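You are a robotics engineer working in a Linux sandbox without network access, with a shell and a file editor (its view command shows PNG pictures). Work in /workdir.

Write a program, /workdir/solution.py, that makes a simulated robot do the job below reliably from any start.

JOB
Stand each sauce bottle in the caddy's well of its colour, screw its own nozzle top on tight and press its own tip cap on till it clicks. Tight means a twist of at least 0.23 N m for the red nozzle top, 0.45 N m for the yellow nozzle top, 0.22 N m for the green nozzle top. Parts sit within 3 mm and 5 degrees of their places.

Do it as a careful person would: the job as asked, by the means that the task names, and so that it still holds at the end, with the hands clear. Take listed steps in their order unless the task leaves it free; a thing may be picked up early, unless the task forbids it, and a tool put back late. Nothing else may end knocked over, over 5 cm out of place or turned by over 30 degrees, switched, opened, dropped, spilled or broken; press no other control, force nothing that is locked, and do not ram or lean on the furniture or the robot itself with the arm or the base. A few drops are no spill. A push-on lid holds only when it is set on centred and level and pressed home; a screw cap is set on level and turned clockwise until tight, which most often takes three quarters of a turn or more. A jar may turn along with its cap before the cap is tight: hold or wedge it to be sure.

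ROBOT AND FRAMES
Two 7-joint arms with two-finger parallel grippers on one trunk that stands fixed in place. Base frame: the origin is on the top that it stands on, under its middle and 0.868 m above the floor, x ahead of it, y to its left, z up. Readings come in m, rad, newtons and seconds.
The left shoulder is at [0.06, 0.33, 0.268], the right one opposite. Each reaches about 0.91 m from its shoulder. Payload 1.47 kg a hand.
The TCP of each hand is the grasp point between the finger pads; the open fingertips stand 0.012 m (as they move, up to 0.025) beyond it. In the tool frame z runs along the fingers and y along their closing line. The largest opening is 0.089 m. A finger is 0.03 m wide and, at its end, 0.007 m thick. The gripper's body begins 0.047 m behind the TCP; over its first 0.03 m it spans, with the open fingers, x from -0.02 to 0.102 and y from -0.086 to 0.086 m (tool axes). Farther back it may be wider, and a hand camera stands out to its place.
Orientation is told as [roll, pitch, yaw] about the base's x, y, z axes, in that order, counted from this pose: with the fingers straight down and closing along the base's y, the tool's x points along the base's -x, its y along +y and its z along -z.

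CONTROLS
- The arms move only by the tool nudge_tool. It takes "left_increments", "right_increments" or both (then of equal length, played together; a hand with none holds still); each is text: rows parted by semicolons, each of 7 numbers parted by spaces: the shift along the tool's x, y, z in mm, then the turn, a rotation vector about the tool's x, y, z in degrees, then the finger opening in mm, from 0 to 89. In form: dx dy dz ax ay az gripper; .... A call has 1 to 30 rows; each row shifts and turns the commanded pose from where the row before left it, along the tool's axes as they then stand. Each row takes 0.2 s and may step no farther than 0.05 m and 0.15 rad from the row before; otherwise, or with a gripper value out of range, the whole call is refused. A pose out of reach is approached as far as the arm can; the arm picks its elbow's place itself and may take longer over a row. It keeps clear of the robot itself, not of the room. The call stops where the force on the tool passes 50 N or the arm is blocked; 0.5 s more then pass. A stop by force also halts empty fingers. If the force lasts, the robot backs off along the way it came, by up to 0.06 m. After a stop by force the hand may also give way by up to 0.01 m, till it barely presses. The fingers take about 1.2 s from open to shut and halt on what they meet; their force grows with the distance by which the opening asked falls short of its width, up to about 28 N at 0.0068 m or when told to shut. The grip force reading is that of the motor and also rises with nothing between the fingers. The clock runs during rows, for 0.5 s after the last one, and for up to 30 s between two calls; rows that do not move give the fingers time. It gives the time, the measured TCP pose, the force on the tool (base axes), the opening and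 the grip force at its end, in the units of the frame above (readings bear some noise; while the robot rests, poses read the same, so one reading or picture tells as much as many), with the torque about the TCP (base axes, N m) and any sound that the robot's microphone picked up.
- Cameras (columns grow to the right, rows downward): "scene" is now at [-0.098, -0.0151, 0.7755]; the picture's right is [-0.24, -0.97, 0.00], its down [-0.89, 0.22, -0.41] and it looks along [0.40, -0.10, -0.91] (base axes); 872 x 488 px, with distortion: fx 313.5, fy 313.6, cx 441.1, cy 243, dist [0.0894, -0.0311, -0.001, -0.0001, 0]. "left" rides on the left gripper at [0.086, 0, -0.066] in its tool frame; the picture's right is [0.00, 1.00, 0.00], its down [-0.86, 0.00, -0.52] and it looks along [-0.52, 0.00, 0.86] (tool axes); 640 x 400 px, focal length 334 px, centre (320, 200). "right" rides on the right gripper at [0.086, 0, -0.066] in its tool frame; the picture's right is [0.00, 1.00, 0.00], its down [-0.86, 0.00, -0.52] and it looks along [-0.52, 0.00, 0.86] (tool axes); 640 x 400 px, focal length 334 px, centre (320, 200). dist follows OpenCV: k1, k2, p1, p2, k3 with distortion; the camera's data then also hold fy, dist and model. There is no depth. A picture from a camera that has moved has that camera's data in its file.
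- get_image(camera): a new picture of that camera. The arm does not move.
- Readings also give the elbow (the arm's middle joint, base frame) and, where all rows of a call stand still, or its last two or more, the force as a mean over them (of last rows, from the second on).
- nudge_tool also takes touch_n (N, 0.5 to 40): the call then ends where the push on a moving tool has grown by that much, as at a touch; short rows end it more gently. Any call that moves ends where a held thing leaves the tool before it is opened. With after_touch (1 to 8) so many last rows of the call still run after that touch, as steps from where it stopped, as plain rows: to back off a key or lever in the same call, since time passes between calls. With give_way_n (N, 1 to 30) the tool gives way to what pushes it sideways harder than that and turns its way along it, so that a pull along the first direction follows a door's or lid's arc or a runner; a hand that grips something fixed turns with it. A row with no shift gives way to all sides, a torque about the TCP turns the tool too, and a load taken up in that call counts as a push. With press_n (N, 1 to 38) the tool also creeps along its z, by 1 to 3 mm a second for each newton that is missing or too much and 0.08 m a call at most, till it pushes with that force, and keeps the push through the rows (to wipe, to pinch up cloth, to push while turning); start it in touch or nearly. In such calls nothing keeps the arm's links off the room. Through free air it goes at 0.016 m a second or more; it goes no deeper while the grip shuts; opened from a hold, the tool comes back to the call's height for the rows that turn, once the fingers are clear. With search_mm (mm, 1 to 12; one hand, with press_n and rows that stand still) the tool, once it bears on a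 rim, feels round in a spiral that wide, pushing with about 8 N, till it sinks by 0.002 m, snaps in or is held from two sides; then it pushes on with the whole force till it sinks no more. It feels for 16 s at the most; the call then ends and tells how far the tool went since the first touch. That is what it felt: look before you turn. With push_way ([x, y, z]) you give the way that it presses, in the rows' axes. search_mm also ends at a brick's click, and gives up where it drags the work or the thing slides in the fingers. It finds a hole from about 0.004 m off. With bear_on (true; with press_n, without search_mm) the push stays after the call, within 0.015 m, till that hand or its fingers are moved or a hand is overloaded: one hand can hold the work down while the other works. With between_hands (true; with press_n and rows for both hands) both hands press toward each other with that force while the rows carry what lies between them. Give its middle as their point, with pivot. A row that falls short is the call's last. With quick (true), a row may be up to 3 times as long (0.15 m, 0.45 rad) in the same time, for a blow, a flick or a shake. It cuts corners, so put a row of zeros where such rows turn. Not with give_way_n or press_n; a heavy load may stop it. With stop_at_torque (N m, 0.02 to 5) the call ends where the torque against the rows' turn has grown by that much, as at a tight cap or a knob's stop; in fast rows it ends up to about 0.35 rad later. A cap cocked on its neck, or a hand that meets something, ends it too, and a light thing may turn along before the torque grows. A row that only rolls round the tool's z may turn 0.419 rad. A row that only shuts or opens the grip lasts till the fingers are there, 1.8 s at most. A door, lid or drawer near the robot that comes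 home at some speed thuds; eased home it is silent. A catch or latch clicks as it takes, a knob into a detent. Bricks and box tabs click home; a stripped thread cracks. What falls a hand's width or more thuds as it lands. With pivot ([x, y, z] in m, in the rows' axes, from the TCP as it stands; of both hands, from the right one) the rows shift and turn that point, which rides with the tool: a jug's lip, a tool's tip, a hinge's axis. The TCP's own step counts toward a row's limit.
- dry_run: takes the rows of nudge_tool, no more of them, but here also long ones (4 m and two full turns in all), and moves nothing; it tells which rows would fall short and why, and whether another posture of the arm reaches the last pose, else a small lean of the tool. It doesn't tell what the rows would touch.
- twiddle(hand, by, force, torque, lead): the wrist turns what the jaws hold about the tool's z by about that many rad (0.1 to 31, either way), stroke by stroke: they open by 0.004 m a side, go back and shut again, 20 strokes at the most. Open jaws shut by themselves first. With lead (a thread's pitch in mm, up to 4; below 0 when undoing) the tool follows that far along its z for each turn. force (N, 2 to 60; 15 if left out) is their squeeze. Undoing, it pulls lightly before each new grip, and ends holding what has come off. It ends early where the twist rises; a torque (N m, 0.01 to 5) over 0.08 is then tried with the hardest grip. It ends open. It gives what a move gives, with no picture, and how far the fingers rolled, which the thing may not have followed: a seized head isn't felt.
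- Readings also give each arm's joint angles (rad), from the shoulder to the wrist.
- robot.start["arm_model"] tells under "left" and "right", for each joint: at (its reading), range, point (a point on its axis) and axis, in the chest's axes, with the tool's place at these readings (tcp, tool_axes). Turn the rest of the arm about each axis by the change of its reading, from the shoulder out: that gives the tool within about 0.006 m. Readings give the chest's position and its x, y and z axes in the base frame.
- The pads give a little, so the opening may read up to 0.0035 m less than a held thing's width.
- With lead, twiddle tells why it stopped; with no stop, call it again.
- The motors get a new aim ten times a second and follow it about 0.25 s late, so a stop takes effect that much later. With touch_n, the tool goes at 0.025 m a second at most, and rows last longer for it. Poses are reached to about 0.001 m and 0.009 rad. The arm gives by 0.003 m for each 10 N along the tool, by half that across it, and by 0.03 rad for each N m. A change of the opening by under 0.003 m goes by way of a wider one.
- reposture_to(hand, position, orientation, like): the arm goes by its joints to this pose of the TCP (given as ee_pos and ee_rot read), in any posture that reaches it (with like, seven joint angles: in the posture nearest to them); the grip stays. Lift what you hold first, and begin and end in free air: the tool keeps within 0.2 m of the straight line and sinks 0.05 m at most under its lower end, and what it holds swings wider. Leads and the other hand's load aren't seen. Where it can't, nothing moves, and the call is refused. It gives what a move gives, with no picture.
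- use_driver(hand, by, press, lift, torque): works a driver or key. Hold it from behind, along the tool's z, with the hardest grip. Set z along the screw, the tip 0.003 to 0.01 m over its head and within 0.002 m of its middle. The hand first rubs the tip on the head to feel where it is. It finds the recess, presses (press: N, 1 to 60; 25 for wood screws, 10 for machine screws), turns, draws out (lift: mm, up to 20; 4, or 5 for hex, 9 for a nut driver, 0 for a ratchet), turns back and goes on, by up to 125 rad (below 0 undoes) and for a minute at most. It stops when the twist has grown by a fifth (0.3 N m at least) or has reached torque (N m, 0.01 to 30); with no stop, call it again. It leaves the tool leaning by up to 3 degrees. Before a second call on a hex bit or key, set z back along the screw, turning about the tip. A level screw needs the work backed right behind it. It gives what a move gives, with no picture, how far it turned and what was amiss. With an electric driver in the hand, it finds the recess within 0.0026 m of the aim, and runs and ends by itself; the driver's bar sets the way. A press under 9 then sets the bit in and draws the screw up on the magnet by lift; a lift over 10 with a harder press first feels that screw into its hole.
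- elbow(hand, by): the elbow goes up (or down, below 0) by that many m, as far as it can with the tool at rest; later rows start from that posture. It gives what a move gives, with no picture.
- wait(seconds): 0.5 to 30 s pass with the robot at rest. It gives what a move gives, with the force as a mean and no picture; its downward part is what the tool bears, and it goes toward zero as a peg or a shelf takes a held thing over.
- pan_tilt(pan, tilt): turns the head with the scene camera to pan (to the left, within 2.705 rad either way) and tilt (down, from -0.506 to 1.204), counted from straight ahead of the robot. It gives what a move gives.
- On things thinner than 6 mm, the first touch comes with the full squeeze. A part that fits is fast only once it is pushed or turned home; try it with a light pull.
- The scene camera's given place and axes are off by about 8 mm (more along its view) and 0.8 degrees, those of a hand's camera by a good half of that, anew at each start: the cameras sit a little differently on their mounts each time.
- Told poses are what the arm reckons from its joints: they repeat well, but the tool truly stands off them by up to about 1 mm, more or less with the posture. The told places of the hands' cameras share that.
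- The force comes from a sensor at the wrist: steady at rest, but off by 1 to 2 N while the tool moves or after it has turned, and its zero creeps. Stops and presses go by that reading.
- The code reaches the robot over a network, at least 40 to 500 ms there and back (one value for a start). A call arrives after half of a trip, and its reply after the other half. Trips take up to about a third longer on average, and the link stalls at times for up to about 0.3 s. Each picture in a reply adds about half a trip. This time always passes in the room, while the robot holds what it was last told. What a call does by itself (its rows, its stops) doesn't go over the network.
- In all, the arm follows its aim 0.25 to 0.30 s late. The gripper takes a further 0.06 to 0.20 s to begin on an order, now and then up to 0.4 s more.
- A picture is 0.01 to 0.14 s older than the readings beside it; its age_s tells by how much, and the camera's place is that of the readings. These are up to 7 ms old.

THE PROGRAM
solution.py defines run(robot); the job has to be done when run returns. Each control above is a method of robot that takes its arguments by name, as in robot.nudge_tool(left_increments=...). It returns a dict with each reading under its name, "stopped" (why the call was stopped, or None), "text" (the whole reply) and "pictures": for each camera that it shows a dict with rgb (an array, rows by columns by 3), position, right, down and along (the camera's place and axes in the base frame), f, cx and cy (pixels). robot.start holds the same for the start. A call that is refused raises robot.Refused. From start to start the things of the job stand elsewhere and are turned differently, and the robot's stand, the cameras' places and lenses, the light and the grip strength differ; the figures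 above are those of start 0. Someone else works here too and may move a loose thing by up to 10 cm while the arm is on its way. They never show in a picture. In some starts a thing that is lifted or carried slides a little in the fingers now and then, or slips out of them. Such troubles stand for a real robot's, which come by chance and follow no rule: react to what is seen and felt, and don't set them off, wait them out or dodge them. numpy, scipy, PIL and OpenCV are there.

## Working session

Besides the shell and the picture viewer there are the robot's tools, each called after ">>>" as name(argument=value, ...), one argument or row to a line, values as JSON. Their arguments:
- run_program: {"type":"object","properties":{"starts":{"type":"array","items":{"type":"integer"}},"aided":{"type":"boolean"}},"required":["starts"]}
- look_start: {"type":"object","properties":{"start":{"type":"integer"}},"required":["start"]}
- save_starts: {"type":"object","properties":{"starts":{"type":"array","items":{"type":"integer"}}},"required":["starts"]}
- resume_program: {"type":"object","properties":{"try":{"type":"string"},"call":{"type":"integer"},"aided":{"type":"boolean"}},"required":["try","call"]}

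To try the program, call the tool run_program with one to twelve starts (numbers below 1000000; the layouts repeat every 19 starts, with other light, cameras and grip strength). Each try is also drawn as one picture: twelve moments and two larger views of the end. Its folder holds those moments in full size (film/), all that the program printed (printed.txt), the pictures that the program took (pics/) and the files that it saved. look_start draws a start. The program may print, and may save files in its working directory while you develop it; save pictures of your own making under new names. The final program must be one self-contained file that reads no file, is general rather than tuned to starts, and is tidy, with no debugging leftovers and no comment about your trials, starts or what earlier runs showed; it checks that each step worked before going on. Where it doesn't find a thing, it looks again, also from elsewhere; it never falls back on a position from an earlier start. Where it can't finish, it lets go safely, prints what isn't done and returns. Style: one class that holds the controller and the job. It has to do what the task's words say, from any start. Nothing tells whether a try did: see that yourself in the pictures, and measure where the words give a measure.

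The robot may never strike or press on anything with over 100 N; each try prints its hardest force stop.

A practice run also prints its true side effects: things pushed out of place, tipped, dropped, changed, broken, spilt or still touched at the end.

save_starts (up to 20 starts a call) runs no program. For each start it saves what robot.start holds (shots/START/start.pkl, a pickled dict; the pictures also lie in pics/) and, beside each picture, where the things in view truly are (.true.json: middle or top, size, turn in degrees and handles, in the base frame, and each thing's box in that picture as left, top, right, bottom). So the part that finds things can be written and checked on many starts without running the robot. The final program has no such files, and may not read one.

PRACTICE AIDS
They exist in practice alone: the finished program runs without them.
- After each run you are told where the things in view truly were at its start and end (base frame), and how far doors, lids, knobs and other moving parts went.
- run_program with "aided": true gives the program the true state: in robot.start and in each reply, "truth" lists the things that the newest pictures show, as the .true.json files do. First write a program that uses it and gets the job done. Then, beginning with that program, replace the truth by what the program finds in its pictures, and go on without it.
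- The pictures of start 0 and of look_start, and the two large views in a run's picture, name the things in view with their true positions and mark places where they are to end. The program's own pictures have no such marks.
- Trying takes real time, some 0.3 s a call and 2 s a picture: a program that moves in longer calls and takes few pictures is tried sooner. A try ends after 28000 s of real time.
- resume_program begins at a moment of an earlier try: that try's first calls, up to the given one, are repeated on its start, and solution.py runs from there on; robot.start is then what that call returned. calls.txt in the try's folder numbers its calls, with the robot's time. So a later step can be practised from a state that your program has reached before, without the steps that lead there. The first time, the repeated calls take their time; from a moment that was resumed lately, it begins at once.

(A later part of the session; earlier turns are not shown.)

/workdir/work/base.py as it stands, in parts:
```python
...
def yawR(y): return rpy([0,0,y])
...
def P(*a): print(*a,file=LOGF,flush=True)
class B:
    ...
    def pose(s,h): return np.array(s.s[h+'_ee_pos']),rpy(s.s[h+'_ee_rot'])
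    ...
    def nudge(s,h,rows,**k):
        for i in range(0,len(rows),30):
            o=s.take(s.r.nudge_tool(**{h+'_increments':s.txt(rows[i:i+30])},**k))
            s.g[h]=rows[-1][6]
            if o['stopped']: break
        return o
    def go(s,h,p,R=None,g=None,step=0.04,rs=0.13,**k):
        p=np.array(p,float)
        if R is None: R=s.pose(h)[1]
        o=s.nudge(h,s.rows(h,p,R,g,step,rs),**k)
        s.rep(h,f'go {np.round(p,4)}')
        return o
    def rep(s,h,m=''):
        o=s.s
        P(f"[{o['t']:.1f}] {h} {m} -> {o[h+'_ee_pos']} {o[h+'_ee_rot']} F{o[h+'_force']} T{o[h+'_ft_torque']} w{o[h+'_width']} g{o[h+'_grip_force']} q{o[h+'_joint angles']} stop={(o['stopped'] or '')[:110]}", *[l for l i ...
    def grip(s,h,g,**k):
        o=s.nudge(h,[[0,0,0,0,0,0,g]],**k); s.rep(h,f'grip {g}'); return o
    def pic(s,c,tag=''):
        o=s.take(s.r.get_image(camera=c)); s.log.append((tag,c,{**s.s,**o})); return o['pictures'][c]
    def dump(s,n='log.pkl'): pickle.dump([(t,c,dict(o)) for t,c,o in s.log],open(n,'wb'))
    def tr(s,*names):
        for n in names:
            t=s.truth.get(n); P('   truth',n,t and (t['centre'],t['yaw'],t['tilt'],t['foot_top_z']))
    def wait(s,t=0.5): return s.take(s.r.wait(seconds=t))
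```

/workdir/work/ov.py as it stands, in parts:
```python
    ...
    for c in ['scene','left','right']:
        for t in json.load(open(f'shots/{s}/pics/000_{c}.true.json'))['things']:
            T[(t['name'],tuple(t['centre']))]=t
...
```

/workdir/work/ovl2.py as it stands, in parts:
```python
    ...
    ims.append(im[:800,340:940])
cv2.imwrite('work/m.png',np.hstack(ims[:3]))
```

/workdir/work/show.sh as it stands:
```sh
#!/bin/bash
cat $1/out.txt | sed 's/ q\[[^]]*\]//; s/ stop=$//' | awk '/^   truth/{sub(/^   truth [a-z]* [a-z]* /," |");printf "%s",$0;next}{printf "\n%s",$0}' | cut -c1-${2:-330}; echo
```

View /workdir/start0/pics/000_scene.png

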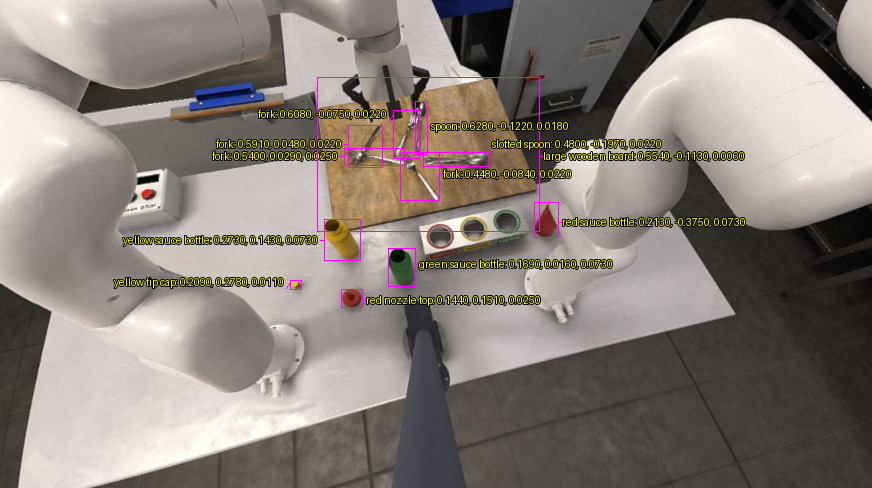

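```bash
cd /workdir; cat work/e3.py | head -80; bash work/show.sh runs/008_start5 260 | tail -50; python3 -c "
import json
d=json.load(open('shots/5/pics/000_scene.true.json'))
print(json.dumps(d)[:2500])"
```

```text
def run(robot):
    b=B(robot); b.g['right']=0
    T_='yellow nozzle top'
    for k in range(9):
        p,R=b.pose('right'); d=R.T@(np.array([0.285,-0.229,p[2]])-p)*1000
        b.nudge('right',[[d[0]*0.4,d[1]*0.4,1,0,0,0,0]]*2); b.rep('right','push'); b.pic('right'); b.tr('green tip cap',T_)
        if b.s['right_force'][2]>40: break
    b.nudge('right',[[0,0,-5,0,0,0,0]]*4); b.rep('right','back')
    for k in range(7):
        b.nudge('right',[[0,0,-1.5,0,0,0,0]]*2); b.rep('right','pull'); b.pic('right'); b.tr('green tip cap',T_)

keys ['stopped', 'text', 't', 'left_ee_pos', 'left_ee_rot', 'left_force', 'left_ft_torque', 'left_width', 'left_grip_force', 'left_joint angles', 'left_elbow', 'right_ee_pos', 'right_ee_rot', 'right_force', 'right_ft_torque', 'right_width', 'right_grip_force',
[157.3] right grip 63 -> [0.2901, -0.2278, 0.1692] [-0.005, -0.017, 0.452] F[-0.7, -0.4, 1.5] T[0.05, -0.1, 0.01] w0.0628 g0.0
[158.5] right up 60 -> [0.2848, -0.2306, 0.211] [0.002, -0.012, 0.451] F[-0.8, -0.2, 2.1] T[0.02, -0.12, 0.01] w0.0628 g0.1
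plan [ 0.21  -0.828  0.179  2.75   0.141  1.215  0.682] [3.20236653e-16]
[161.5] right repost -> [0.2847, -0.2304, 0.21] [-0.002, -0.002, 2.744] F[0.7, 0.8, -0.5] T[-0.11, 0.1, 0.01] w0.0628 g0.0
[162.5] right go [ 0.285 -0.23   0.163] -> [0.2855, -0.23, 0.1626] [0.004, 0.004, 2.742] F[0.6, 0.4, -0.1] T[-0.07, 0.09, 0.0] w0.0628 g0.2
[164.4] right grip 0 -> [0.2855, -0.23, 0.1627] [0.004, 0.004, 2.742] F[1.0, 0.5, 0.1] T[-0.08, 0.15, 0.0] w0.0428 g27.2
[167.8] right seat -> [0.2865, -0.229, 0.1615] [0.006, 0.002, 1.305] F[-0.3, 0.5, 2.4] T[-0.05, 0.03, 0.01] w0.0428 g27.1 stop=stopped in row 9 (right hand): the torque grew by the amount asked; the commanded pose is now the measured one stopped in row 9 (righ
[169.1] right grip 63 -> [0.2865, -0.229, 0.1615] [0.006, 0.003, 1.305] F[-0.1, 0.4, 1.2] T[-0.07, -0.01, 0.01] w0.0628 g0.0
[170.3] right up 60 -> [0.2865, -0.2289, 0.2212] [0.004, 0.002, 1.304] F[-0.1, 0.2, 0.7] T[-0.04, -0.01, 0.01] w0.0628 g0.1
plan [ 0.377 -0.816  0.036  2.752  0.028  1.205  1.612] [1.63240449e-16]
[171.7] right repost -> [0.285, -0.2304, 0.2095] [0.0, -0.003, 1.922] F[0.5, 0.3, 0.2] T[-0.05, 0.08, 0.01] w0.0628 g0.0
plan [ 0.52  -0.186  0.267  2.68   2.213  1.088 -2.607] [2.90994702e-16]
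[174.9] left repost -> [0.2847, -0.1002, 0.2499] [-0.015, 1.484, 1.557] F[-0.1, 1.0, 0.7] T[0.09, 0.01, 0.03] w0.0884 g0.0
[177.3] left go [ 0.285 -0.12   0.102] -> [0.2851, -0.1189, 0.1015] [-0.021, 1.484, 1.55] F[0.1, 1.1, 0.9] T[0.13, 0.01, -0.01] w0.0884 g0.1
[179.2] left go [ 0.285 -0.222  0.102] -> [0.2848, -0.2229, 0.1022] [0.037, 1.475, 1.606] F[0.1, 1.3, 0.9] T[0.11, 0.01, -0.01] w0.0704 g0.1
[181.3] left grip 0 -> [0.285, -0.2225, 0.1023] [0.038, 1.475, 1.607] F[0.1, 1.4, 1.0] T[0.12, 0.01, -0.02] w0.05 g27.0 |top ([0.285, -0.229, 0.163], -170.0, 0, [0.138, 0.188]) |bottle ([0.285, -0.229, 0.08], -45.0, 0, [0.007, 0.152])
[182.4] right go [ 0.285 -0.23   0.163] -> [0.2851, -0.2297, 0.1635] [0.0, 0.003, 1.927] F[0.3, 0.4, 0.3] T[-0.06, 0.04, 0.01] w0.0628 g0.1
[184.3] right grip 0 -> [0.2848, -0.2297, 0.1635] [0.0, 0.003, 1.927] F[0.2, 0.3, 0.3] T[-0.06, 0.04, 0.01] w0.0424 g27.2 |top ([0.285, -0.229, 0.163], -170.0, 0, [0.138, 0.188]) |bottle ([0.285, -0.229, 0.08], -45.0, 0, [0.007, 0.152])
[185.5] right turn -> [0.2846, -0.2297, 0.1635] [0.0, 0.005, 1.895] F[0.5, 0.0, 0.2] T[-0.04, 0.07, 0.19] w0.0424 g27.4 |top ([0.285, -0.229, 0.163], -172.0, 0, [0.137, 0.188]) |bottle ([0.285, -0.229, 0.08], -46.0, 0, [0.007, 0.152])
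[186.6] right turn -> [0.2846, -0.2297, 0.1635] [0.0, 0.005, 1.86] F[0.3, 0.0, 0.2] T[-0.07, 0.05, 0.25] w0.0424 g27.3 |top ([0.284, -0.229, 0.163], -174.0, 0, [0.137, 0.188]) |bottle ([0.285, -0.229, 0.08], -46.0, 0, [0.007, 0.152])
[187.7] right turn -> [0.2846, -0.2299, 0.1634] [0.0, 0.005, 1.829] F[0.2, 0.4, 0.3] T[-0.09, 0.03, 0.29] w0.0424 g26.8 |top ([0.284, -0.229, 0.162], -176.0, 0, [0.137, 0.188]) |bottle ([0.285, -0.229, 0.08], -46.0, 0, [0.007, 0.152])
[188.8] right turn -> [0.2846, -0.2299, 0.1634] [0.0, 0.005, 1.798] F[0.1, 0.4, 0.4] T[-0.08, 0.05, 0.36] w0.0424 g27.0 |top ([0.284, -0.229, 0.162], -178.0, 0, [0.137, 0.188]) |bottle ([0.285, -0.229, 0.08], -46.0, 0, [0.007, 0.152])
[189.8] right turn -> [0.2845, -0.2299, 0.1634] [0.0, 0.005, 1.765] F[0.5, 0.1, 0.4] T[-0.06, 0.11, 0.44] w0.0424 g27.0 |top ([0.284, -0.229, 0.162], -179.0, 0, [0.137, 0.188]) |bottle ([0.285, -0.229, 0.08], -46.0, 0, [0.007, 0.152])
[190.9] right turn -> [0.2844, -0.2299, 0.1634] [0.0, 0.005, 1.732] F[0.4, -0.2, 0.6] T[-0.04, 0.09, 0.5] w0.0424 g27.0 |top ([0.284, -0.229, 0.162], 179.0, 0, [0.137, 0.187]) |bottle ([0.284, -0.229, 0.08], -46.0, 0, [0.007, 0.152])
[192.0] right turn -> [0.2847, -0.23, 0.1633] [0.002, 0.003, 1.698] F[-0.4, 0.3, 0.6] T[-0.07, 0.04, 0.55] w0.0424 g26.9 |top ([0.285, -0.229, 0.162], 177.0, 0, [0.137, 0.187]) |bottle ([0.285, -0.229, 0.08], -46.0, 0, [0.007, 0.152])
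[193.1] right turn -> [0.2844, -0.2299, 0.1633] [0.002, 0.003, 1.662] F[-0.3, 0.0, 0.7] T[-0.06, 0.06, 0.63] w0.0424 g27.2 |top ([0.284, -0.229, 0.162], 175.0, 0, [0.137, 0.187]) |bottle ([0.284, -0.229, 0.08], -46.0, 0, [0.007, 0.152])
[194.2] right turn -> [0.2844, -0.2299, 0.1633] [0.002, 0.003, 1.63] F[-0.4, 0.1, 0.5] T[-0.06, 0.06, 0.69] w0.0424 g27.3 |top ([0.284, -0.229, 0.162], 173.0, 0, [0.137, 0.187]) |bottle ([0.284, -0.229, 0.08], -46.0, 0, [0.007, 0.152])
[195.4] right turn -> [0.2849, -0.2296, 0.1633] [0.003, 0.005, 1.597] F[-1.2, -0.5, 1.8] T[-0.07, 0.13, 0.76] w0.0424 g26.7 |top ([0.285, -0.229, 0.162], 171.0, 0, [0.137, 0.187]) |bottle ([0.285, -0.229, 0.08], -47.0, 0, [0.007, 0.152])
[196.5] right turn -> [0.2844, -0.2296, 0.1633] [0.002, 0.003, 1.562] F[-1.0, -0.5, 0.7] T[-0.08, 0.08, 0.81] w0.0424 g26.5 |top ([0.284, -0.229, 0.162], 169.0, 0, [0.137, 0.187]) |bottle ([0.284, -0.229, 0.08], -47.0, 0, [0.007, 0.152])
[197.6] right turn -> [0.2846, -0.2299, 0.1633] [0.004, 0.003, 1.531] F[-1.4, -0.3, 0.8] T[-0.04, 0.04, 0.86] w0.0424 g26.2 |top ([0.285, -0.229, 0.162], 167.0, 0, [0.137, 0.187]) |bottle ([0.285, -0.229, 0.08], -47.0, 0, [0.007, 0.152])
[198.7] right turn -> [0.2843, -0.2298, 0.1632] [0.004, 0.003, 1.499] F[-1.0, -0.3, 0.9] T[-0.05, 0.03, 0.86] w0.0424 g27.0 |top ([0.284, -0.229, 0.162], 165.0, 0, [0.137, 0.187]) |bottle ([0.284, -0.229, 0.08], -47.0, 0, [0.007, 0.152])
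[199.8] right turn -> [0.2847, -0.23, 0.1632] [0.002, 0.003, 1.461] F[-1.9, 1.0, 1.2] T[-0.06, 0.16, 0.82] w0.0424 g26.9 |top ([0.285, -0.229, 0.162], 163.0, 0, [0.137, 0.187]) |bottle ([0.285, -0.229, 0.08], -47.0, 0, [0.007, 0.152])
[200.9] right turn -> [0.2843, -0.2297, 0.1632] [0.004, 0.003, 1.429] F[-1.2, -0.5, 1.1] T[-0.06, 0.11, 0.97] w0.0424 g26.9 |top ([0.284, -0.229, 0.162], 162.0, 0, [0.137, 0.187]) |bottle ([0.284, -0.229, 0.08], -47.0, 0, [0.007, 0.152])
[202.0] right turn -> [0.2842, -0.2294, 0.1632] [0.002, 0.004, 1.402] F[-2.2, 0.6, 1.9] T[-0.01, 0.25, 1.12] w0.0424 g27.2 |top ([0.285, -0.228, 0.162], 160.0, 0, [0.137, 0.187]) |bottle ([0.284, -0.228, 0.08], -49.0, 0, [0.007, 0.152])
[203.1] right turn -> [0.2843, -0.2292, 0.1634] [0.002, 0.004, 1.37] F[-2.3, 1.2, 1.2] T[-0.02, 0.25, 1.2] w0.0424 g27.5 |top ([0.285, -0.228, 0.162], 159.0, 0, [0.137, 0.187]) |bottle ([0.284, -0.228, 0.08], -50.0, 0, [0.007, 0.152])
[204.2] right turn -> [0.2842, -0.2293, 0.1634] [0.002, 0.005, 1.337] F[-3.1, 1.1, 1.4] T[-0.03, 0.2, 1.24] w0.0424 g27.1 |top ([0.285, -0.228, 0.162], 158.0, 0, [0.137, 0.187]) |bottle ([0.284, -0.228, 0.08], -51.0, 0, [0.007, 0.152])
[205.2] right turn -> [0.2846, -0.2296, 0.1635] [0.002, 0.0, 1.298] F[-3.3, 1.6, 1.9] T[-0.11, 0.24, 1.21] w0.0424 g27.6 |top ([0.285, -0.228, 0.162], 157.0, 0, [0.137, 0.187]) |bottle ([0.285, -0.228, 0.08], -52.0, 0, [0.007, 0.152])
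[206.3] right turn -> [0.2846, -0.2293, 0.1636] [0.005, 0.005, 1.257] F[-3.2, 1.6, 1.7] T[-0.13, 0.11, 1.16] w0.0424 g27.1 |top ([0.285, -0.228, 0.162], 154.0, 1, [0.137, 0.188]) |bottle ([0.285, -0.228, 0.08], -55.0, 1, [0.007, 0.153])
[207.4] right turn -> [0.2848, -0.229, 0.1637] [0.002, 0.004, 1.225] F[-3.4, 2.0, 1.1] T[-0.08, 0.01, 1.1] w0.0424 g27.5 |top ([0.286, -0.227, 0.162], 153.0, 1, [0.137, 0.188]) |bottle ([0.285, -0.228, 0.08], -56.0, 1, [0.007, 0.153])
[208.4] right turn -> [0.2845, -0.2294, 0.1636] [0.003, 0.0, 1.187] F[-2.7, 2.7, 1.0] T[-0.13, 0.07, 1.01] w0.0424 g27.8 |top ([0.285, -0.228, 0.162], 150.0, 1, [0.137, 0.188]) |bottle ([0.285, -0.228, 0.08], -59.0, 1, [0.007, 0.153])

{"time_s": 0.0, "things": [{"name": "red sauce bottle", "centre": [0.136, -0.185, 0.073], "size": [0.052, 0.052, 0.145], "yaw": 6.0, "tilt": 0, "foot_top_z": [0.0, 0.145], "box": [456, 244, 484, 289]}, {"name": "yellow sauce bottle", "centre": [0.318, 0.096, 0.073], "size": [0.052, 0.052, 0.145], "yaw": -12.0, "tilt": 0, "foot_top_z": [0.0, 0.145], "box": [296, 213, 337, 261]}, {"name": "green sauce bottle", "centre": [0.161, 0.13, 0.073], "size": [0.052, 0.052, 0.145], "yaw": 33.0, "tilt": 0, "foot_top_z": [0.0, 0.145], "box": [296, 290, 341, 331]}, {"name": "red nozzle top", "centre": [0.188, -0.058, 0.025], "size": [0.043, 0.043, 0.05], "yaw": 81.0, "tilt": 0, "foot_top_z": [0.0, 0.05], "box": [397, 265, 417, 286]}, {"name": "red tip cap", "centre": [0.167, -0.314, 0.011], "size": [0.017, 0.017, 0.021], "yaw": 45.0, "tilt": 0, "foot_top_z": [0.0, 0.021], "box": [508, 241, 517, 251]}, {"name": "yellow nozzle top", "centre": [0.213, -0.569, 0.025], "size": [0.043, 0.043, 0.05], "yaw": 37.0, "tilt": 0, "foot_top_z": [0.0, 0.05]}, {"name": "yellow tip cap", "centre": [0.201, -0.264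, 0.011], "size": [0.017, 0.017, 0.021], "yaw": 7.0, "tilt": 0, "foot_top_z": [0.0, 0.021], "box": [484, 236, 492, 245]}, {"name": "green nozzle top", "centre": [0.273, -0.705, 0.025], "size": [0.043, 0.043, 0.05], "yaw": 123.0, "tilt": 0, "foot_top_z": [0.0, 0.05]}, {"name": "green tip cap", "centre": [0.265, -0.448, 0.011], "size": [0.017, 0.017, 0.021], "yaw": 140.0, "tilt": 0, "foot_top_z": [0.0, 0.021]}, {"name": "fork", "centre": [0.498, -0.134, 0.022], "size": [0.182, 0.025, 0.02], "yaw": 20.0, "tilt": 0, "foot_top_z": [0.012, 0.032], "box": [369, 134, 419, 184]}, {"name": "bottle caddy", "centre": [0.285, -0.23, 0.026], "size": [0.27, 0.08, 0.052], "yaw": -90.0, "tilt": 0, "foot_top_z": [0.0, 0.052], "box": [401, 177, 521, 249]}, {"name": "fork", "centre": [0.59, -0.021, 0.025], "size": [0.171, 0.023, 0.02], "yaw": 68.0, "tilt": 4, "foot_top_z": [0.012, 0.039], "box": [306, 138, 375, 149]}, {"name": "slotted spoon", "centre": [0.53, -0.247, 0.022], "size": [0.188, 0.048, 0.02], "yaw": -105.0, "tilt": 0, "foot_top_z": [0.011, 0.033], "box": [396, 128, 466, 146]}, {"name": "large wooden board", "centre": [0.605, -0.163, 0.006], "size": [0.574, 0.449, 0.012], "yaw": -90.0, "tilt": 0, "foot_top_z": [0.0, 0.012], "box": [268, 46, 523, 227]}, {"name": "fork", "centre": [0.641, -0.002, 0.022], "size": [0.178, 0.024, 0.02], "yaw": 144.0, "tilt": 1, "foot_top_z": [0.012, 0.032], "b
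```

```bash
cd /workdir; cat work/e2.py | head -60; cat > work/e5.py <<'EOF'
def run(robot):
    b=B(robot); h='right'; C='green tip cap'; T='green nozzle top'
    b.go(h,[0.2,-0.6,0.2],yawR(1.0))
    b.go(h,[0.265,-0.448,0.12],yawR(1.6),g=40); b.wait(); b.pic(h); b.tr(C)
    b.go(h,[0.265,-0.448,0.028]); b.go(h,[0.265,-0.448,0.028]); b.grip(h,0)
    b.go(h,[0.265,-0.448,0.12]); b.wait(); b.pic(h,'held'); b.tr(C)
    b.go(h,[0.273,-0.705,0.12]); b.go(h,[0.273,-0.705,0.085]); b.go(h,[0.273,-0.705,0.085]); b.wait(); b.pic(h,'over'); b.tr(C,T)
    c=np.array(b.truth[C]['centre']); t=np.array(b.truth[T]['centre']); p,R=b.pose(h)
    tgt=p+np.r_[(t-c)[:2],0]
    b.go(h,tgt); b.wait(); b.pic(h,'over2'); b.tr(C,T)
    b.go(h,tgt-[0,0,0.03],touch_n=3); b.pic(h); b.tr(C,T)
    for k in range(16):
        o=b.nudge(h,[[0,0,0.5,0,0,0,0]]*2); b.rep(h,'push'); b.pic(h); b.tr(C,T)
        if b.s['right_force'][2]>35: break
    P(o['text'])
    b.nudge(h,[[0,0,-3,0,0,0,0]]*4); b.rep(h,'back'); b.pic(h); b.tr(C,T)
    b.nudge(h,[[0,0,-5,0,0,0,0]]*4); b.rep(h,'back'); b.pic(h); b.tr(C,T)
    b.dump()
EOF
cat work/base.py work/kin.py work/e5.py > solution.py
```

```text
def run(robot):
    b=B(robot)
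    c=lambda n:np.array(b.truth[n]['centre'][:2])
    B_,T_,C_='yellow sauce bottle','yellow nozzle top','yellow tip cap'
    p=c(B_); W=c('bottle caddy')
    b.go('left',[*p,0.25],yawR(2.0)); b.go('left',[*p,0.25],yawR(2.0))
    b.go('left',[*p,0.16],yawR(2.0)); b.pic('left')
    b.go('left',[*p,0.110],yawR(2.0),step=0.02)
    b.grip('left',0); b.pic('left','held'); b.tr(B_)
    b.go('left',[*p,0.2],yawR(2.0)); b.wait(1); b.rep('left','wait')
    b.go('left',[*W,0.2],yawR(2.0)); b.go('left',[*W,0.175],yawR(2.0)); b.pic('left'); b.tr(B_)
    b.go('left',[*W,0.10],yawR(2.0),touch_n=5); b.pic('left'); b.tr(B_)
    b.grip('left',89); b.pic('left'); b.tr(B_)
    b.go('left',[*W,0.2],yawR(2.0)); b.pic('left'); b.tr(B_)
    b.go('left',[0.35,0.1,0.27],yawR(2.0))
    p=c(T_)
    b.go('right',[*p,0.25],yawR(1.57)); b.go('right',[*p,0.07],yawR(1.57)); b.pic('right')
    b.go('right',[*p,0.027],yawR(1.57),step=0.02,g=70)
    b.grip('right',0); b.pic('right'); b.tr(T_)
    b.go('right',[*p,0.23],yawR(1.57)); b.pic('right'); b.tr(T_)
    b.go('right',[0.33,-0.4,0.23],yawR(3.0))
    b.go('right',[*W,0.23],yawR(4.6))
    W=c(B_)
    b.go('right',[*W,0.185],yawR(4.6)); b.wait(); b.pic('right'); b.tr(T_,B_)
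    b.go('right',[*W,0.14],yawR(4.6),touch_n=4); b.pic('right'); b.tr(T_,B_)
    for i in range(8):
        b.nudge('right',[[0,0,0,0,0,7.5,0]]*4,press_n=6); b.rep('right','turn'); b.pic('right'); b.tr(T_,B_)
    b.dump()
```

>>> run_program(
  starts=[5],
  aided=true,
)

```text
start 5: the program ran to its end; ended at 41 s after 56 calls; force stops 0; side effects: green sauce tip is still touched; picture: runs/015_start5/film.png
truly, at the start (base frame, m): red sauce bottle middle [0.136, -0.185, 0.073], turned 6.0 degrees; yellow sauce bottle middle [0.318, 0.096, 0.073], turned -12.0 degrees; green sauce bottle middle [0.161, 0.13, 0.073], turned 33.0 degrees; red nozzle top middle [0.188, -0.058, 0.025], turned 81.0 degrees; red tip cap middle [0.167, -0.314, 0.011], turned 45.0 degrees; yellow nozzle top middle [0.213, -0.569, 0.025], turned 37.0 degrees; yellow tip cap middle [0.201, -0.264, 0.011], turned 7.0 degrees; green nozzle top middle [0.273, -0.705, 0.025], turned 123.0 degrees; green tip cap middle [0.265, -0.448, 0.011], turned 140.0 degrees; fork middle [0.498, -0.134, 0.022], turned 20.0 degrees; bottle caddy middle [0.285, -0.23, 0.026], turned -90.0 degrees; fork middle [0.59, -0.021, 0.025], turned 68.0 degrees; slotted spoon middle [0.53, -0.247, 0.022], turned -105.0 degrees; large wooden board middle [0.605, -0.163, 0.006], turned -90.0 degrees; fork middle [0.641, -0.002, 0.022], turned 144.0 degrees; fork middle [0.658, -0.125, 0.022], turned -34.0 degrees
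truly, at the end (base frame, m): red sauce bottle middle [0.136, -0.185, 0.073], turned 6.0 degrees; yellow sauce bottle middle [0.318, 0.096, 0.073], turned -12.0 degrees; green sauce bottle middle [0.161, 0.13, 0.073], turned 33.0 degrees; red nozzle top middle [0.188, -0.058, 0.025], turned 81.0 degrees; red tip cap middle [0.167, -0.314, 0.011], turned 45.0 degrees; yellow nozzle top middle [0.213, -0.569, 0.025], turned 37.0 degrees; yellow tip cap middle [0.201, -0.264, 0.011], turned 7.0 degrees; green nozzle top middle [0.272, -0.704, 0.045], turned 123.0 degrees; green tip cap middle [0.272, -0.704, 0.065], turned 140.0 degrees; fork middle [0.498, -0.134, 0.022], turned 20.0 degrees; bottle caddy middle [0.285, -0.23, 0.026], turned -90.0 degrees; fork middle [0.59, -0.021, 0.025], turned 68.0 degrees; slotted spoon middle [0.53, -0.247, 0.022], turned -105.0 degrees; large wooden board middle [0.605, -0.163, 0.006], turned -90.0 degrees; fork middle [0.641, -0.002, 0.022], turned 144.0 degrees; fork middle [0.658, -0.125, 0.022], turned -34.0 degrees
```

```bash
cd /workdir; bash work/show.sh runs/015_start5 420; ls runs/015_start5/pics
```

```text
[2.2] right go [ 0.2 -0.6  0.2] -> [0.1997, -0.5998, 0.1994] [0.005, -0.002, 0.998] F[0.6, 0.5, -1.5] T[-0.05, 0.07, 0.0] w0.0888 g0.1
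[3.8] right go [ 0.265 -0.448  0.12 ] -> [0.265, -0.4482, 0.1194] [-0.002, 0.005, 1.601] F[1.0, 0.3, -2.1] T[-0.03, 0.15, 0.0] w0.04 g0.0 |cap ([0.265, -0.448, 0.011], 140.0, 0, [0.0, 0.021])
[6.2] right go [ 0.265 -0.448  0.028] -> [0.265, -0.4481, 0.0282] [0.0, 0.0, 1.599] F[1.6, 0.7, -1.9] T[-0.09, 0.24, 0.01] w0.04 g0.1
[7.0] right go [ 0.265 -0.448  0.028] -> [0.2649, -0.4481, 0.0283] [-0.002, 0.002, 1.6] F[1.5, 0.7, -2.0] T[-0.1, 0.22, 0.01] w0.04 g0.1
[8.6] right grip 0 -> [0.2649, -0.4481, 0.0283] [-0.002, 0.002, 1.6] F[1.4, 0.8, -1.9] T[-0.11, 0.2, 0.01] w0.0168 g28.4
[9.8] right go [ 0.265 -0.448  0.12 ] -> [0.2655, -0.4477, 0.1199] [-0.003, 0.005, 1.6] F[1.4, 0.4, -2.0] T[-0.05, 0.19, 0.01] w0.0168 g28.5 |cap ([0.266, -0.448, 0.102], 140.0, 0, [0.092, 0.113])
[13.7] right go [ 0.273 -0.705  0.12 ] -> [0.2738, -0.7047, 0.1202] [-0.002, 0.005, 1.602] F[1.3, 0.8, -2.2] T[-0.1, 0.19, 0.0] w0.0168 g27.7
[15.3] right go [ 0.273 -0.705  0.085] -> [0.2729, -0.7063, 0.0847] [-0.003, 0.005, 1.6] F[1.4, 0.8, -1.8] T[-0.1, 0.2, 0.0] w0.0168 g27.9
[16.1] right go [ 0.273 -0.705  0.085] -> [0.2729, -0.7051, 0.0848] [-0.003, 0.005, 1.6] F[1.1, 0.7, -2.1] T[-0.1, 0.16, 0.0] w0.0168 g27.6 |cap ([0.273, -0.705, 0.067], 140.0, 0, [0.056, 0.078]) |top ([0.273, -0.705, 0.025], 123.0, 0, [0.0, 0.05])
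[18.0] right go [ 0.2728 -0.7051  0.0849] -> [0.2728, -0.7051, 0.0849] [-0.003, 0.005, 1.6] F[1.0, 0.6, -2.3] T[-0.1, 0.15, 0.0] w0.0168 g27.8 |cap ([0.273, -0.705, 0.067], 140.0, 0, [0.056, 0.078]) |top ([0.273, -0.705, 0.025], 123.0, 0, [0.0, 0.05])
[20.9] right go [ 0.2728 -0.7051  0.0549] -> [0.2733, -0.7051, 0.0633] [-0.002, 0.005, 1.6] F[-0.2, 0.1, 1.0] T[0.01, -0.03, 0.0] w0.0168 g27.9 stop=stopped in row 1 (right hand): the force on the tool changed by as much as was asked; the commanded pose now l stopped in row 1 (right hand): the force on the tool changed by as much as was asked; the commanded pose now lies on the row's line, as far along as the tool go
[22.0] right push -> [0.2725, -0.7052, 0.0634] [-0.004, 0.007, 1.6] F[0.8, -0.2, 2.5] T[-0.02, -0.01, 0.0] w0.0168 g28.0 |cap ([0.273, -0.705, 0.046], 140.0, 0, [0.035, 0.056]) |top ([0.273, -0.705, 0.025], 122.0, 0, [0.0, 0.05])
[23.1] right push -> [0.2725, -0.7053, 0.0633] [-0.003, 0.005, 1.6] F[0.2, 0.7, 5.1] T[0.03, 0.02, 0.0] w0.0168 g28.0 |cap ([0.273, -0.706, 0.046], 140.0, 0, [0.035, 0.056]) |top ([0.273, -0.705, 0.025], 122.0, 0, [0.0, 0.05])
[24.2] right push -> [0.2727, -0.7054, 0.0633] [-0.003, 0.007, 1.601] F[-0.6, 0.2, 6.7] T[0.0, 0.05, 0.0] w0.0168 g27.4 |cap ([0.273, -0.706, 0.046], 140.0, 0, [0.035, 0.056]) |top ([0.273, -0.705, 0.025], 122.0, 0, [0.0, 0.05])
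[25.3] right push -> [0.273, -0.7056, 0.0631] [-0.003, 0.007, 1.601] F[-0.2, 2.2, 9.2] T[0.03, 0.1, 0.01] w0.0168 g27.5 |cap ([0.273, -0.706, 0.046], 140.0, 0, [0.035, 0.056]) |top ([0.273, -0.706, 0.025], 122.0, 0, [0.0, 0.05])
[26.3] right push -> [0.273, -0.7053, 0.0625] [-0.003, 0.007, 1.601] F[0.0, 1.1, 8.6] T[0.06, 0.06, 0.0] w0.0168 g28.3 stop= heard: snap |cap ([0.273, -0.706, 0.045], 140.0, 0, [0.034, 0.055]) |top ([0.273, -0.706, 0.025], 122.0, 0, [0.0, 0.05])
[27.4] right push -> [0.273, -0.7054, 0.0625] [-0.002, 0.004, 1.601] F[-1.5, 3.9, 12.0] T[0.1, 0.08, 0.0] w0.0168 g28.3 |cap ([0.273, -0.706, 0.045], 140.0, 0, [0.034, 0.055]) |top ([0.273, -0.706, 0.025], 122.0, 0, [0.0, 0.05])
[28.5] right push -> [0.273, -0.7054, 0.0625] [-0.004, 0.007, 1.6] F[-1.0, 2.3, 12.8] T[0.09, 0.07, 0.0] w0.0168 g27.6 |cap ([0.273, -0.706, 0.045], 140.0, 0, [0.034, 0.055]) |top ([0.273, -0.706, 0.025], 122.0, 0, [0.0, 0.05])
[29.6] right push -> [0.273, -0.7054, 0.0624] [-0.004, 0.007, 1.6] F[-1.5, 3.1, 14.9] T[0.13, 0.09, 0.0] w0.0168 g27.9 |cap ([0.273, -0.706, 0.045], 140.0, 0, [0.034, 0.055]) |top ([0.273, -0.706, 0.025], 122.0, 0, [0.0, 0.05])
[30.8] right push -> [0.2731, -0.7055, 0.0624] [-0.004, 0.007, 1.6] F[-1.9, 4.1, 17.2] T[0.14, 0.12, 0.0] w0.0168 g28.1 |cap ([0.273, -0.706, 0.045], 140.0, 0, [0.034, 0.055]) |top ([0.273, -0.706, 0.025], 122.0, 0, [0.0, 0.05])
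[31.9] right push -> [0.2732, -0.7056, 0.0624] [-0.004, 0.007, 1.6] F[-2.5, 5.0, 19.4] T[0.15, 0.12, -0.01] w0.0168 g27.7 |cap ([0.273, -0.706, 0.045], 140.0, 0, [0.034, 0.055]) |top ([0.273, -0.706, 0.025], 122.0, 0, [0.0, 0.05])
[33.0] right push -> [0.2732, -0.7058, 0.0623] [-0.004, 0.009, 1.6] F[-3.1, 5.8, 21.6] T[0.16, 0.1, -0.01] w0.0168 g28.1 |cap ([0.273, -0.706, 0.045], 140.0, 0, [0.034, 0.055]) |top ([0.273, -0.706, 0.025], 122.0, 0, [0.0, 0.05])
[34.1] right push -> [0.2735, -0.706, 0.062] [-0.004, 0.009, 1.6] F[-3.7, 6.6, 23.1] T[0.1, 0.12, -0.02] w0.0168 g28.0 |cap ([0.273, -0.706, 0.045], 140.0, 0, [0.034, 0.055]) |top ([0.273, -0.706, 0.025], 123.0, 0, [0.0, 0.05])
[35.1] right push -> [0.2736, -0.7066, 0.0612] [-0.004, 0.011, 1.601] F[-3.5, 6.4, 23.5] T[0.09, 0.15, -0.02] w0.0168 g28.4 |cap ([0.274, -0.707, 0.045], 140.0, 0, [0.034, 0.055]) |top ([0.274, -0.707, 0.025], 123.0, 0, [0.0, 0.05])
[36.2] right push -> [0.2736, -0.7068, 0.0612] [-0.004, 0.011, 1.601] F[-3.3, 6.2, 23.2] T[0.09, 0.14, -0.01] w0.0168 g27.9 |cap ([0.274, -0.707, 0.045], 140.0, 0, [0.034, 0.055]) |top ([0.274, -0.707, 0.025], 123.0, 0, [0.0, 0.05])
[37.3] right push -> [0.2736, -0.707, 0.0601] [-0.005, 0.014, 1.601] F[-2.6, 5.1, 23.7] T[0.09, 0.16, -0.02] w0.0168 g27.8 |cap ([0.274, -0.707, 0.045], 140.0, 0, [0.034, 0.055]) |top ([0.274, -0.707, 0.025], 123.0, 0, [0.0, 0.05])
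[38.4] right push -> [0.2737, -0.7071, 0.0589] [-0.005, 0.014, 1.601] F[-2.8, 5.2, 23.8] T[0.07, 0.15, -0.01] w0.0168 g27.7 |cap ([0.274, -0.707, 0.045], 140.0, 0, [0.034, 0.055]) |top ([0.274, -0.707, 0.025], 123.0, 0, [0.0, 0.05])
t: 38.4
left_ee_pos: [0.3838, -0.0776, 0.3478]
left_ee_rot: [-0.002, -0.002, 0.0]
left_force: [-0.2, 0.0, 0.0]
left_ft_torque: [0.0, -0.03, 0.0]
left_width: 0.0888
left_grip_force: 0.1
left_joint angles: [0.789, 0.152, 0.124, 1.515, -0.019, 1.473, -2.229]
left_elbow: [0.1231, 0.2569, 0.55]
right_ee_pos: [0.2737, -0.7071, 0.0589]
right_ee_rot: [-0.005, 0.014, 1.601]
right_force: [-2.8, 5.2, 23.8]
right_ft_torque: [0.07, 0.15, -0.01]
right_width: 0.0168
right_grip_force: 27.7
right_joint angles: [-1.03, 0.169, -0.024, 2.389, 0.005, 0.567, 0.483]
right_elbow: [0.1111, -0.4181, 0.5479]
right joints allow a turn about the tool's z of: [3.316, -3.665]
chest position: [-0.0, 0.0001, 0.268]
chest axes: [[1.0, 0.0, 0.0002], [0.0, 1.0, -0.0006], [-0.0002, 0.0006, 1.0]]
head pan, tilt: [-0.377, 1.124]
[39.9] right back -> [0.2724, -0.7046, 0.059] [-0.002, 0.006, 1.601] F[0.0, 0.0, 1.5] T[0.0, 0.04, 0.0] w0.0168 g27.8 |cap ([0.272, -0.704, 0.045], 140.0, 1, [0.034, 0.055]) |top ([0.272, -0.704, 0.025], 123.0, 1, [0.0, 0.051])
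[41.4] right back -> [0.2725, -0.7041, 0.0794] [-0.003, 0.006, 1.601] F[0.0, 0.0, 0.0] T[0.01, 0.01, 0.0] w0.0168 g27.3 |cap ([0.272, -0.704, 0.065], 140.0, 1, [0.054, 0.076]) |top ([0.272, -0.704, 0.045], 123.0, 1, [0.02, 0.071])

000_left.json
000_left.png
000_right.json
000_right.png
000_scene.json
000_scene.png
004_right.json
004_right.png
011_right.json
011_right.png
017_right.json
017_right.png
021_right.json
021_right.png
023_right.json
023_right.png
025_right.json
025_right.png
027_right.json
027_right.png
030_right.json
030_right.png
032_right.json
032_right.png
034_right.json
034_right.png
036_right.json
036_right.png
038_right.json
038_right.png
041_right.json
041_right.png
043_right.json
043_right.png
045_right.json
045_right.png
047_right.json
047_right.png
049_right.json
049_right.png
052_right.json
052_right.png
054_right.json
054_right.png
056_right.json
056_right.png
058_right.json
058_right.png
060_right.json
060_right.png
063_right.json
063_right.png
```

```bash
cd /workdir
cat > work/lay.py <<'EOF'
import json,numpy as np,pickle
import matplotlib; matplotlib.use('Agg')
import matplotlib.pyplot as plt
fig,ax=plt.subplots(4,5,figsize=(20,11))
for s in range(19):
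    T={}
    for c in ['scene','left','right']:
        d=json.load(open(f'shots/{s}/pics/000_{c}.true.json'))
        for t in d['things']: T[t['name']]=t
    a=ax.flat[s]
    for n,t in T.items():
        x,y=t['centre'][:2]
        if 'caddy' in n: a.add_patch(plt.Rectangle((-y-0.135,x-0.04),0.27,0.08,fill=False))
        elif 'board' in n: a.add_patch(plt.Rectangle((-y-0.287,x-0.2245),0.574,0.449,fill=False,color='brown'))
        elif n.split()[0] in('red','yellow','green'):
            col={'red':'r','yellow':'orange','green':'g'}[n.split()[0]]
            a.add_patch(plt.Circle((-y,x),t['size'][0]/2,color=col,fill='top' not in n))
    for y in (0.33,-0.33): a.add_patch(plt.Circle((y,0.06),0.063,color='gray')); a.add_patch(plt.Circle((y,0.06),0.19,color='gray',fill=False,ls=':'))
    a.add_patch(plt.Circle((0,0),0.05,color='k'))
    a.set_xlim(-0.45,0.85);a.set_ylim(-0.08,0.6);a.set_aspect('equal');a.set_title(f"{s} n={sum(n.split()[0] in('red','yellow','green') for n in T)}")
plt.tight_layout();plt.savefig('work/m.png',dpi=90)
EOF
python3 work/lay.py 2>&1 | tail -3
```

```text
    import matplotlib; matplotlib.use('Agg')
    ^^^^^^^^^^^^^^^^^
ModuleNotFoundError: No module named 'matplotlib'
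```

```bash
cd /workdir; cat > work/lay.py <<'EOF'
import json,numpy as np,pickle,cv2
ims=[];LAY={}
S=380
def uv(x,y): return (int((0.45-y)*S),int((0.58-x)*S))
for s in range(19):
    T={}
    for c in ['scene','left','right']:
        d=json.load(open(f'shots/{s}/pics/000_{c}.true.json'))
        for t in d['things']: T[t['name']]=t
    LAY[s]=T
    a=np.full((int(0.66*S),int(1.3*S),3),255,np.uint8)
    for n,t in T.items():
        x,y=t['centre'][:2]
        if 'caddy' in n: cv2.rectangle(a,uv(x-0.04,y-0.135),uv(x+0.04,y+0.135),(0,0,0))
        elif 'board' in n: cv2.rectangle(a,uv(x-0.2245,y-0.287),uv(x+0.2245,y+0.287),(40,90,150))
        elif n.split()[0] in('red','yellow','green'):
            col={'red':(0,0,255),'yellow':(0,170,255),'green':(0,160,0)}[n.split()[0]]
            cv2.circle(a,uv(x,y),int(t['size'][0]/2*S),col,2 if 'top' in n else -1)
    for y in (0.33,-0.33): cv2.circle(a,uv(0.06,y),int(0.063*S),(120,120,120),-1); cv2.circle(a,uv(0.06,y),int(0.19*S),(180,180,180),1)
    cv2.circle(a,uv(0,0),int(.05*S),(0,0,0),-1)
    cv2.putText(a,f"{s} n={sum(n.split()[0] in('red','yellow','green') for n in T)}",(5,15),0,0.5,(0,0,0))
    cv2.rectangle(a,(0,0),(a.shape[1]-1,a.shape[0]-1),(0,0,0))
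    ims.append(a)
ims.append(ims[0]*0)
cv2.imwrite('work/m.png',np.vstack([np.hstack(ims[i:i+4]) for i in range(0,20,4)]))
pickle.dump(LAY,open('work/lay.pkl','wb'))
EOF
python3 work/lay.py 2>&1 | tail -3
```

```text
(no output)
```

View /workdir/work/m.png

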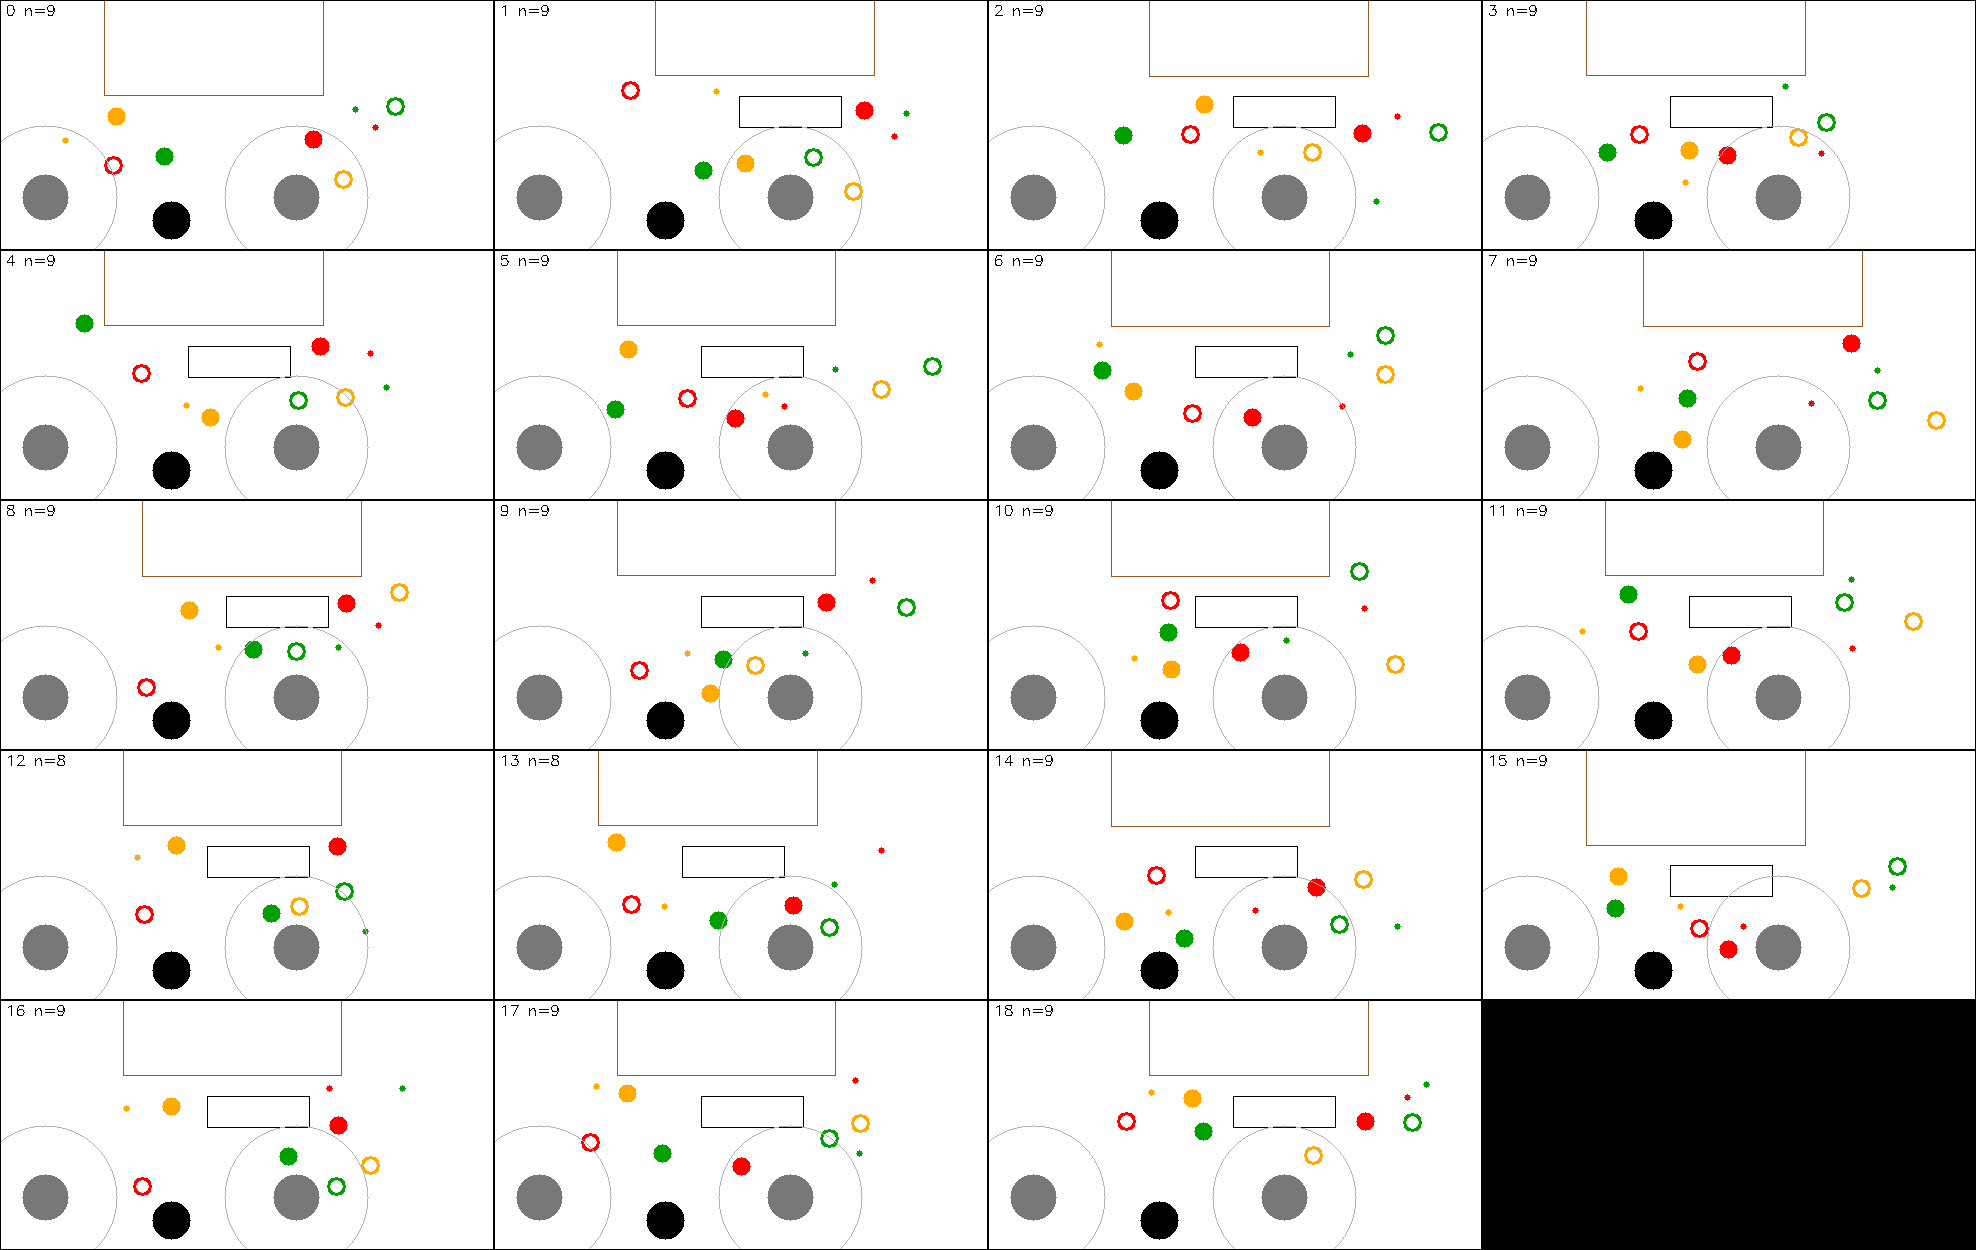

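```bash
cd /workdir; python3 -c "
import pickle,cv2,numpy as np
L=pickle.load(open('runs/010_start5/log.pkl','rb'))
ims=[]
for i,(t,c,o) in enumerate(L):
    print(i,t,c,o[c+'_ee_pos'] if c!='scene' else '',o[c+'_ee_rot'] if c!='scene' else '')
    if i<20:
        im=cv2.resize(o['pictures'][c]['rgb'][:,:,::-1],(400,250),interpolation=cv2.INTER_AREA); cv2.putText(im,str(i),(3,14),0,0.5,(255,0,255)); ims.append(im)
p=L[0][2]['pictures']['right']; print({k:v for k,v in p.items() if k!='rgb'})
while len(ims)%4: ims.append(ims[0]*0)
cv2.imwrite('work/m.png',np.vstack([np.hstack(ims[i:i+4]) for i in range(0,len(ims),4)]))
"
```

```text
0 side left [0.285, -0.2224, 0.1021] [0.038, 1.475, 1.608]
1 side left [0.2845, -0.1327, 0.1107] [0.037, 1.475, 1.606]
2  left [0.2501, -0.1497, 0.2804] [-0.002, 0.002, 1.998]
3  left [0.2501, -0.1497, 0.2804] [-0.002, 0.002, 1.998]
4  scene  
5  right [0.2649, -0.4475, 0.0801] [-0.002, 0.0, 1.003]
6  right [0.2649, -0.448, 0.0497] [-0.002, 0.0, 2.599]
7  right [0.2722, -0.7055, 0.0805] [0.0, 0.002, 2.004]
8  right [0.273, -0.7056, 0.0796] [0.0, 0.0, 0.502]
9  right [0.273, -0.7052, 0.0801] [0.002, 0.0, -2.782]
10  right [0.2999, -0.3, 0.25] [-0.005, 0.0, 3.138]
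11  right [0.2998, -0.2997, 0.2501] [0.0, 0.0, 1.503]
12  right [0.3, -0.2003, 0.2507] [0.003, -0.004, -1.587]
13  right [0.2603, -0.2504, 0.2508] [0.0, -0.003, -0.283]
14  right [0.2645, -0.4484, 0.0283] [-0.003, -0.004, 2.597]
15  right [0.2848, -0.2291, 0.2221] [-0.002, -0.002, -2.785]
16  right [0.2848, -0.229, 0.2196] [-0.002, -0.002, -2.785]
17  right [0.2849, -0.2291, 0.2179] [-0.002, -0.002, -2.785]
18  right [0.285, -0.2289, 0.2164] [-0.002, -0.002, -2.785]
19  right [0.2848, -0.2291, 0.214] [-0.002, -0.002, -2.785]
20  right [0.2847, -0.229, 0.2116] [-0.002, -0.002, -2.785]
21  right [0.2847, -0.2292, 0.2099] [-0.002, -0.002, -2.785]
22  right [0.2847, -0.2291, 0.2085] [-0.002, -0.002, -2.785]
23  right [0.2848, -0.2292, 0.2065] [-0.002, -0.002, -2.785]
24  right [0.285, -0.2293, 0.2046] [-0.002, -0.002, -2.785]
25  right [0.2848, -0.2289, 0.2022] [-0.002, -0.002, -2.785]
26  right [0.2848, -0.2292, 0.2] [-0.002, -0.002, -2.785]
27  right [0.2854, -0.2291, 0.1994] [-0.002, -0.002, -2.785]
28  right [0.2858, -0.2295, 0.1996] [-0.002, 0.0, -2.785]
29  right [0.2862, -0.229, 0.1995] [0.0, 0.004, -2.785]
30  right [0.2869, -0.2282, 0.1994] [0.0, 0.005, -2.785]
31  right [0.2874, -0.2284, 0.1994] [0.0, 0.009, -2.786]Traceback (most recent call last):
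  File "<string>", line 9, in <module>
    p=L[0][2]['pictures']['right']; print({k:v for k,v in p.items() if k!='rgb'})
      ~~~~~~~~~~~~~~~~~~~^^^^^^^^^
KeyError: 'right'
```

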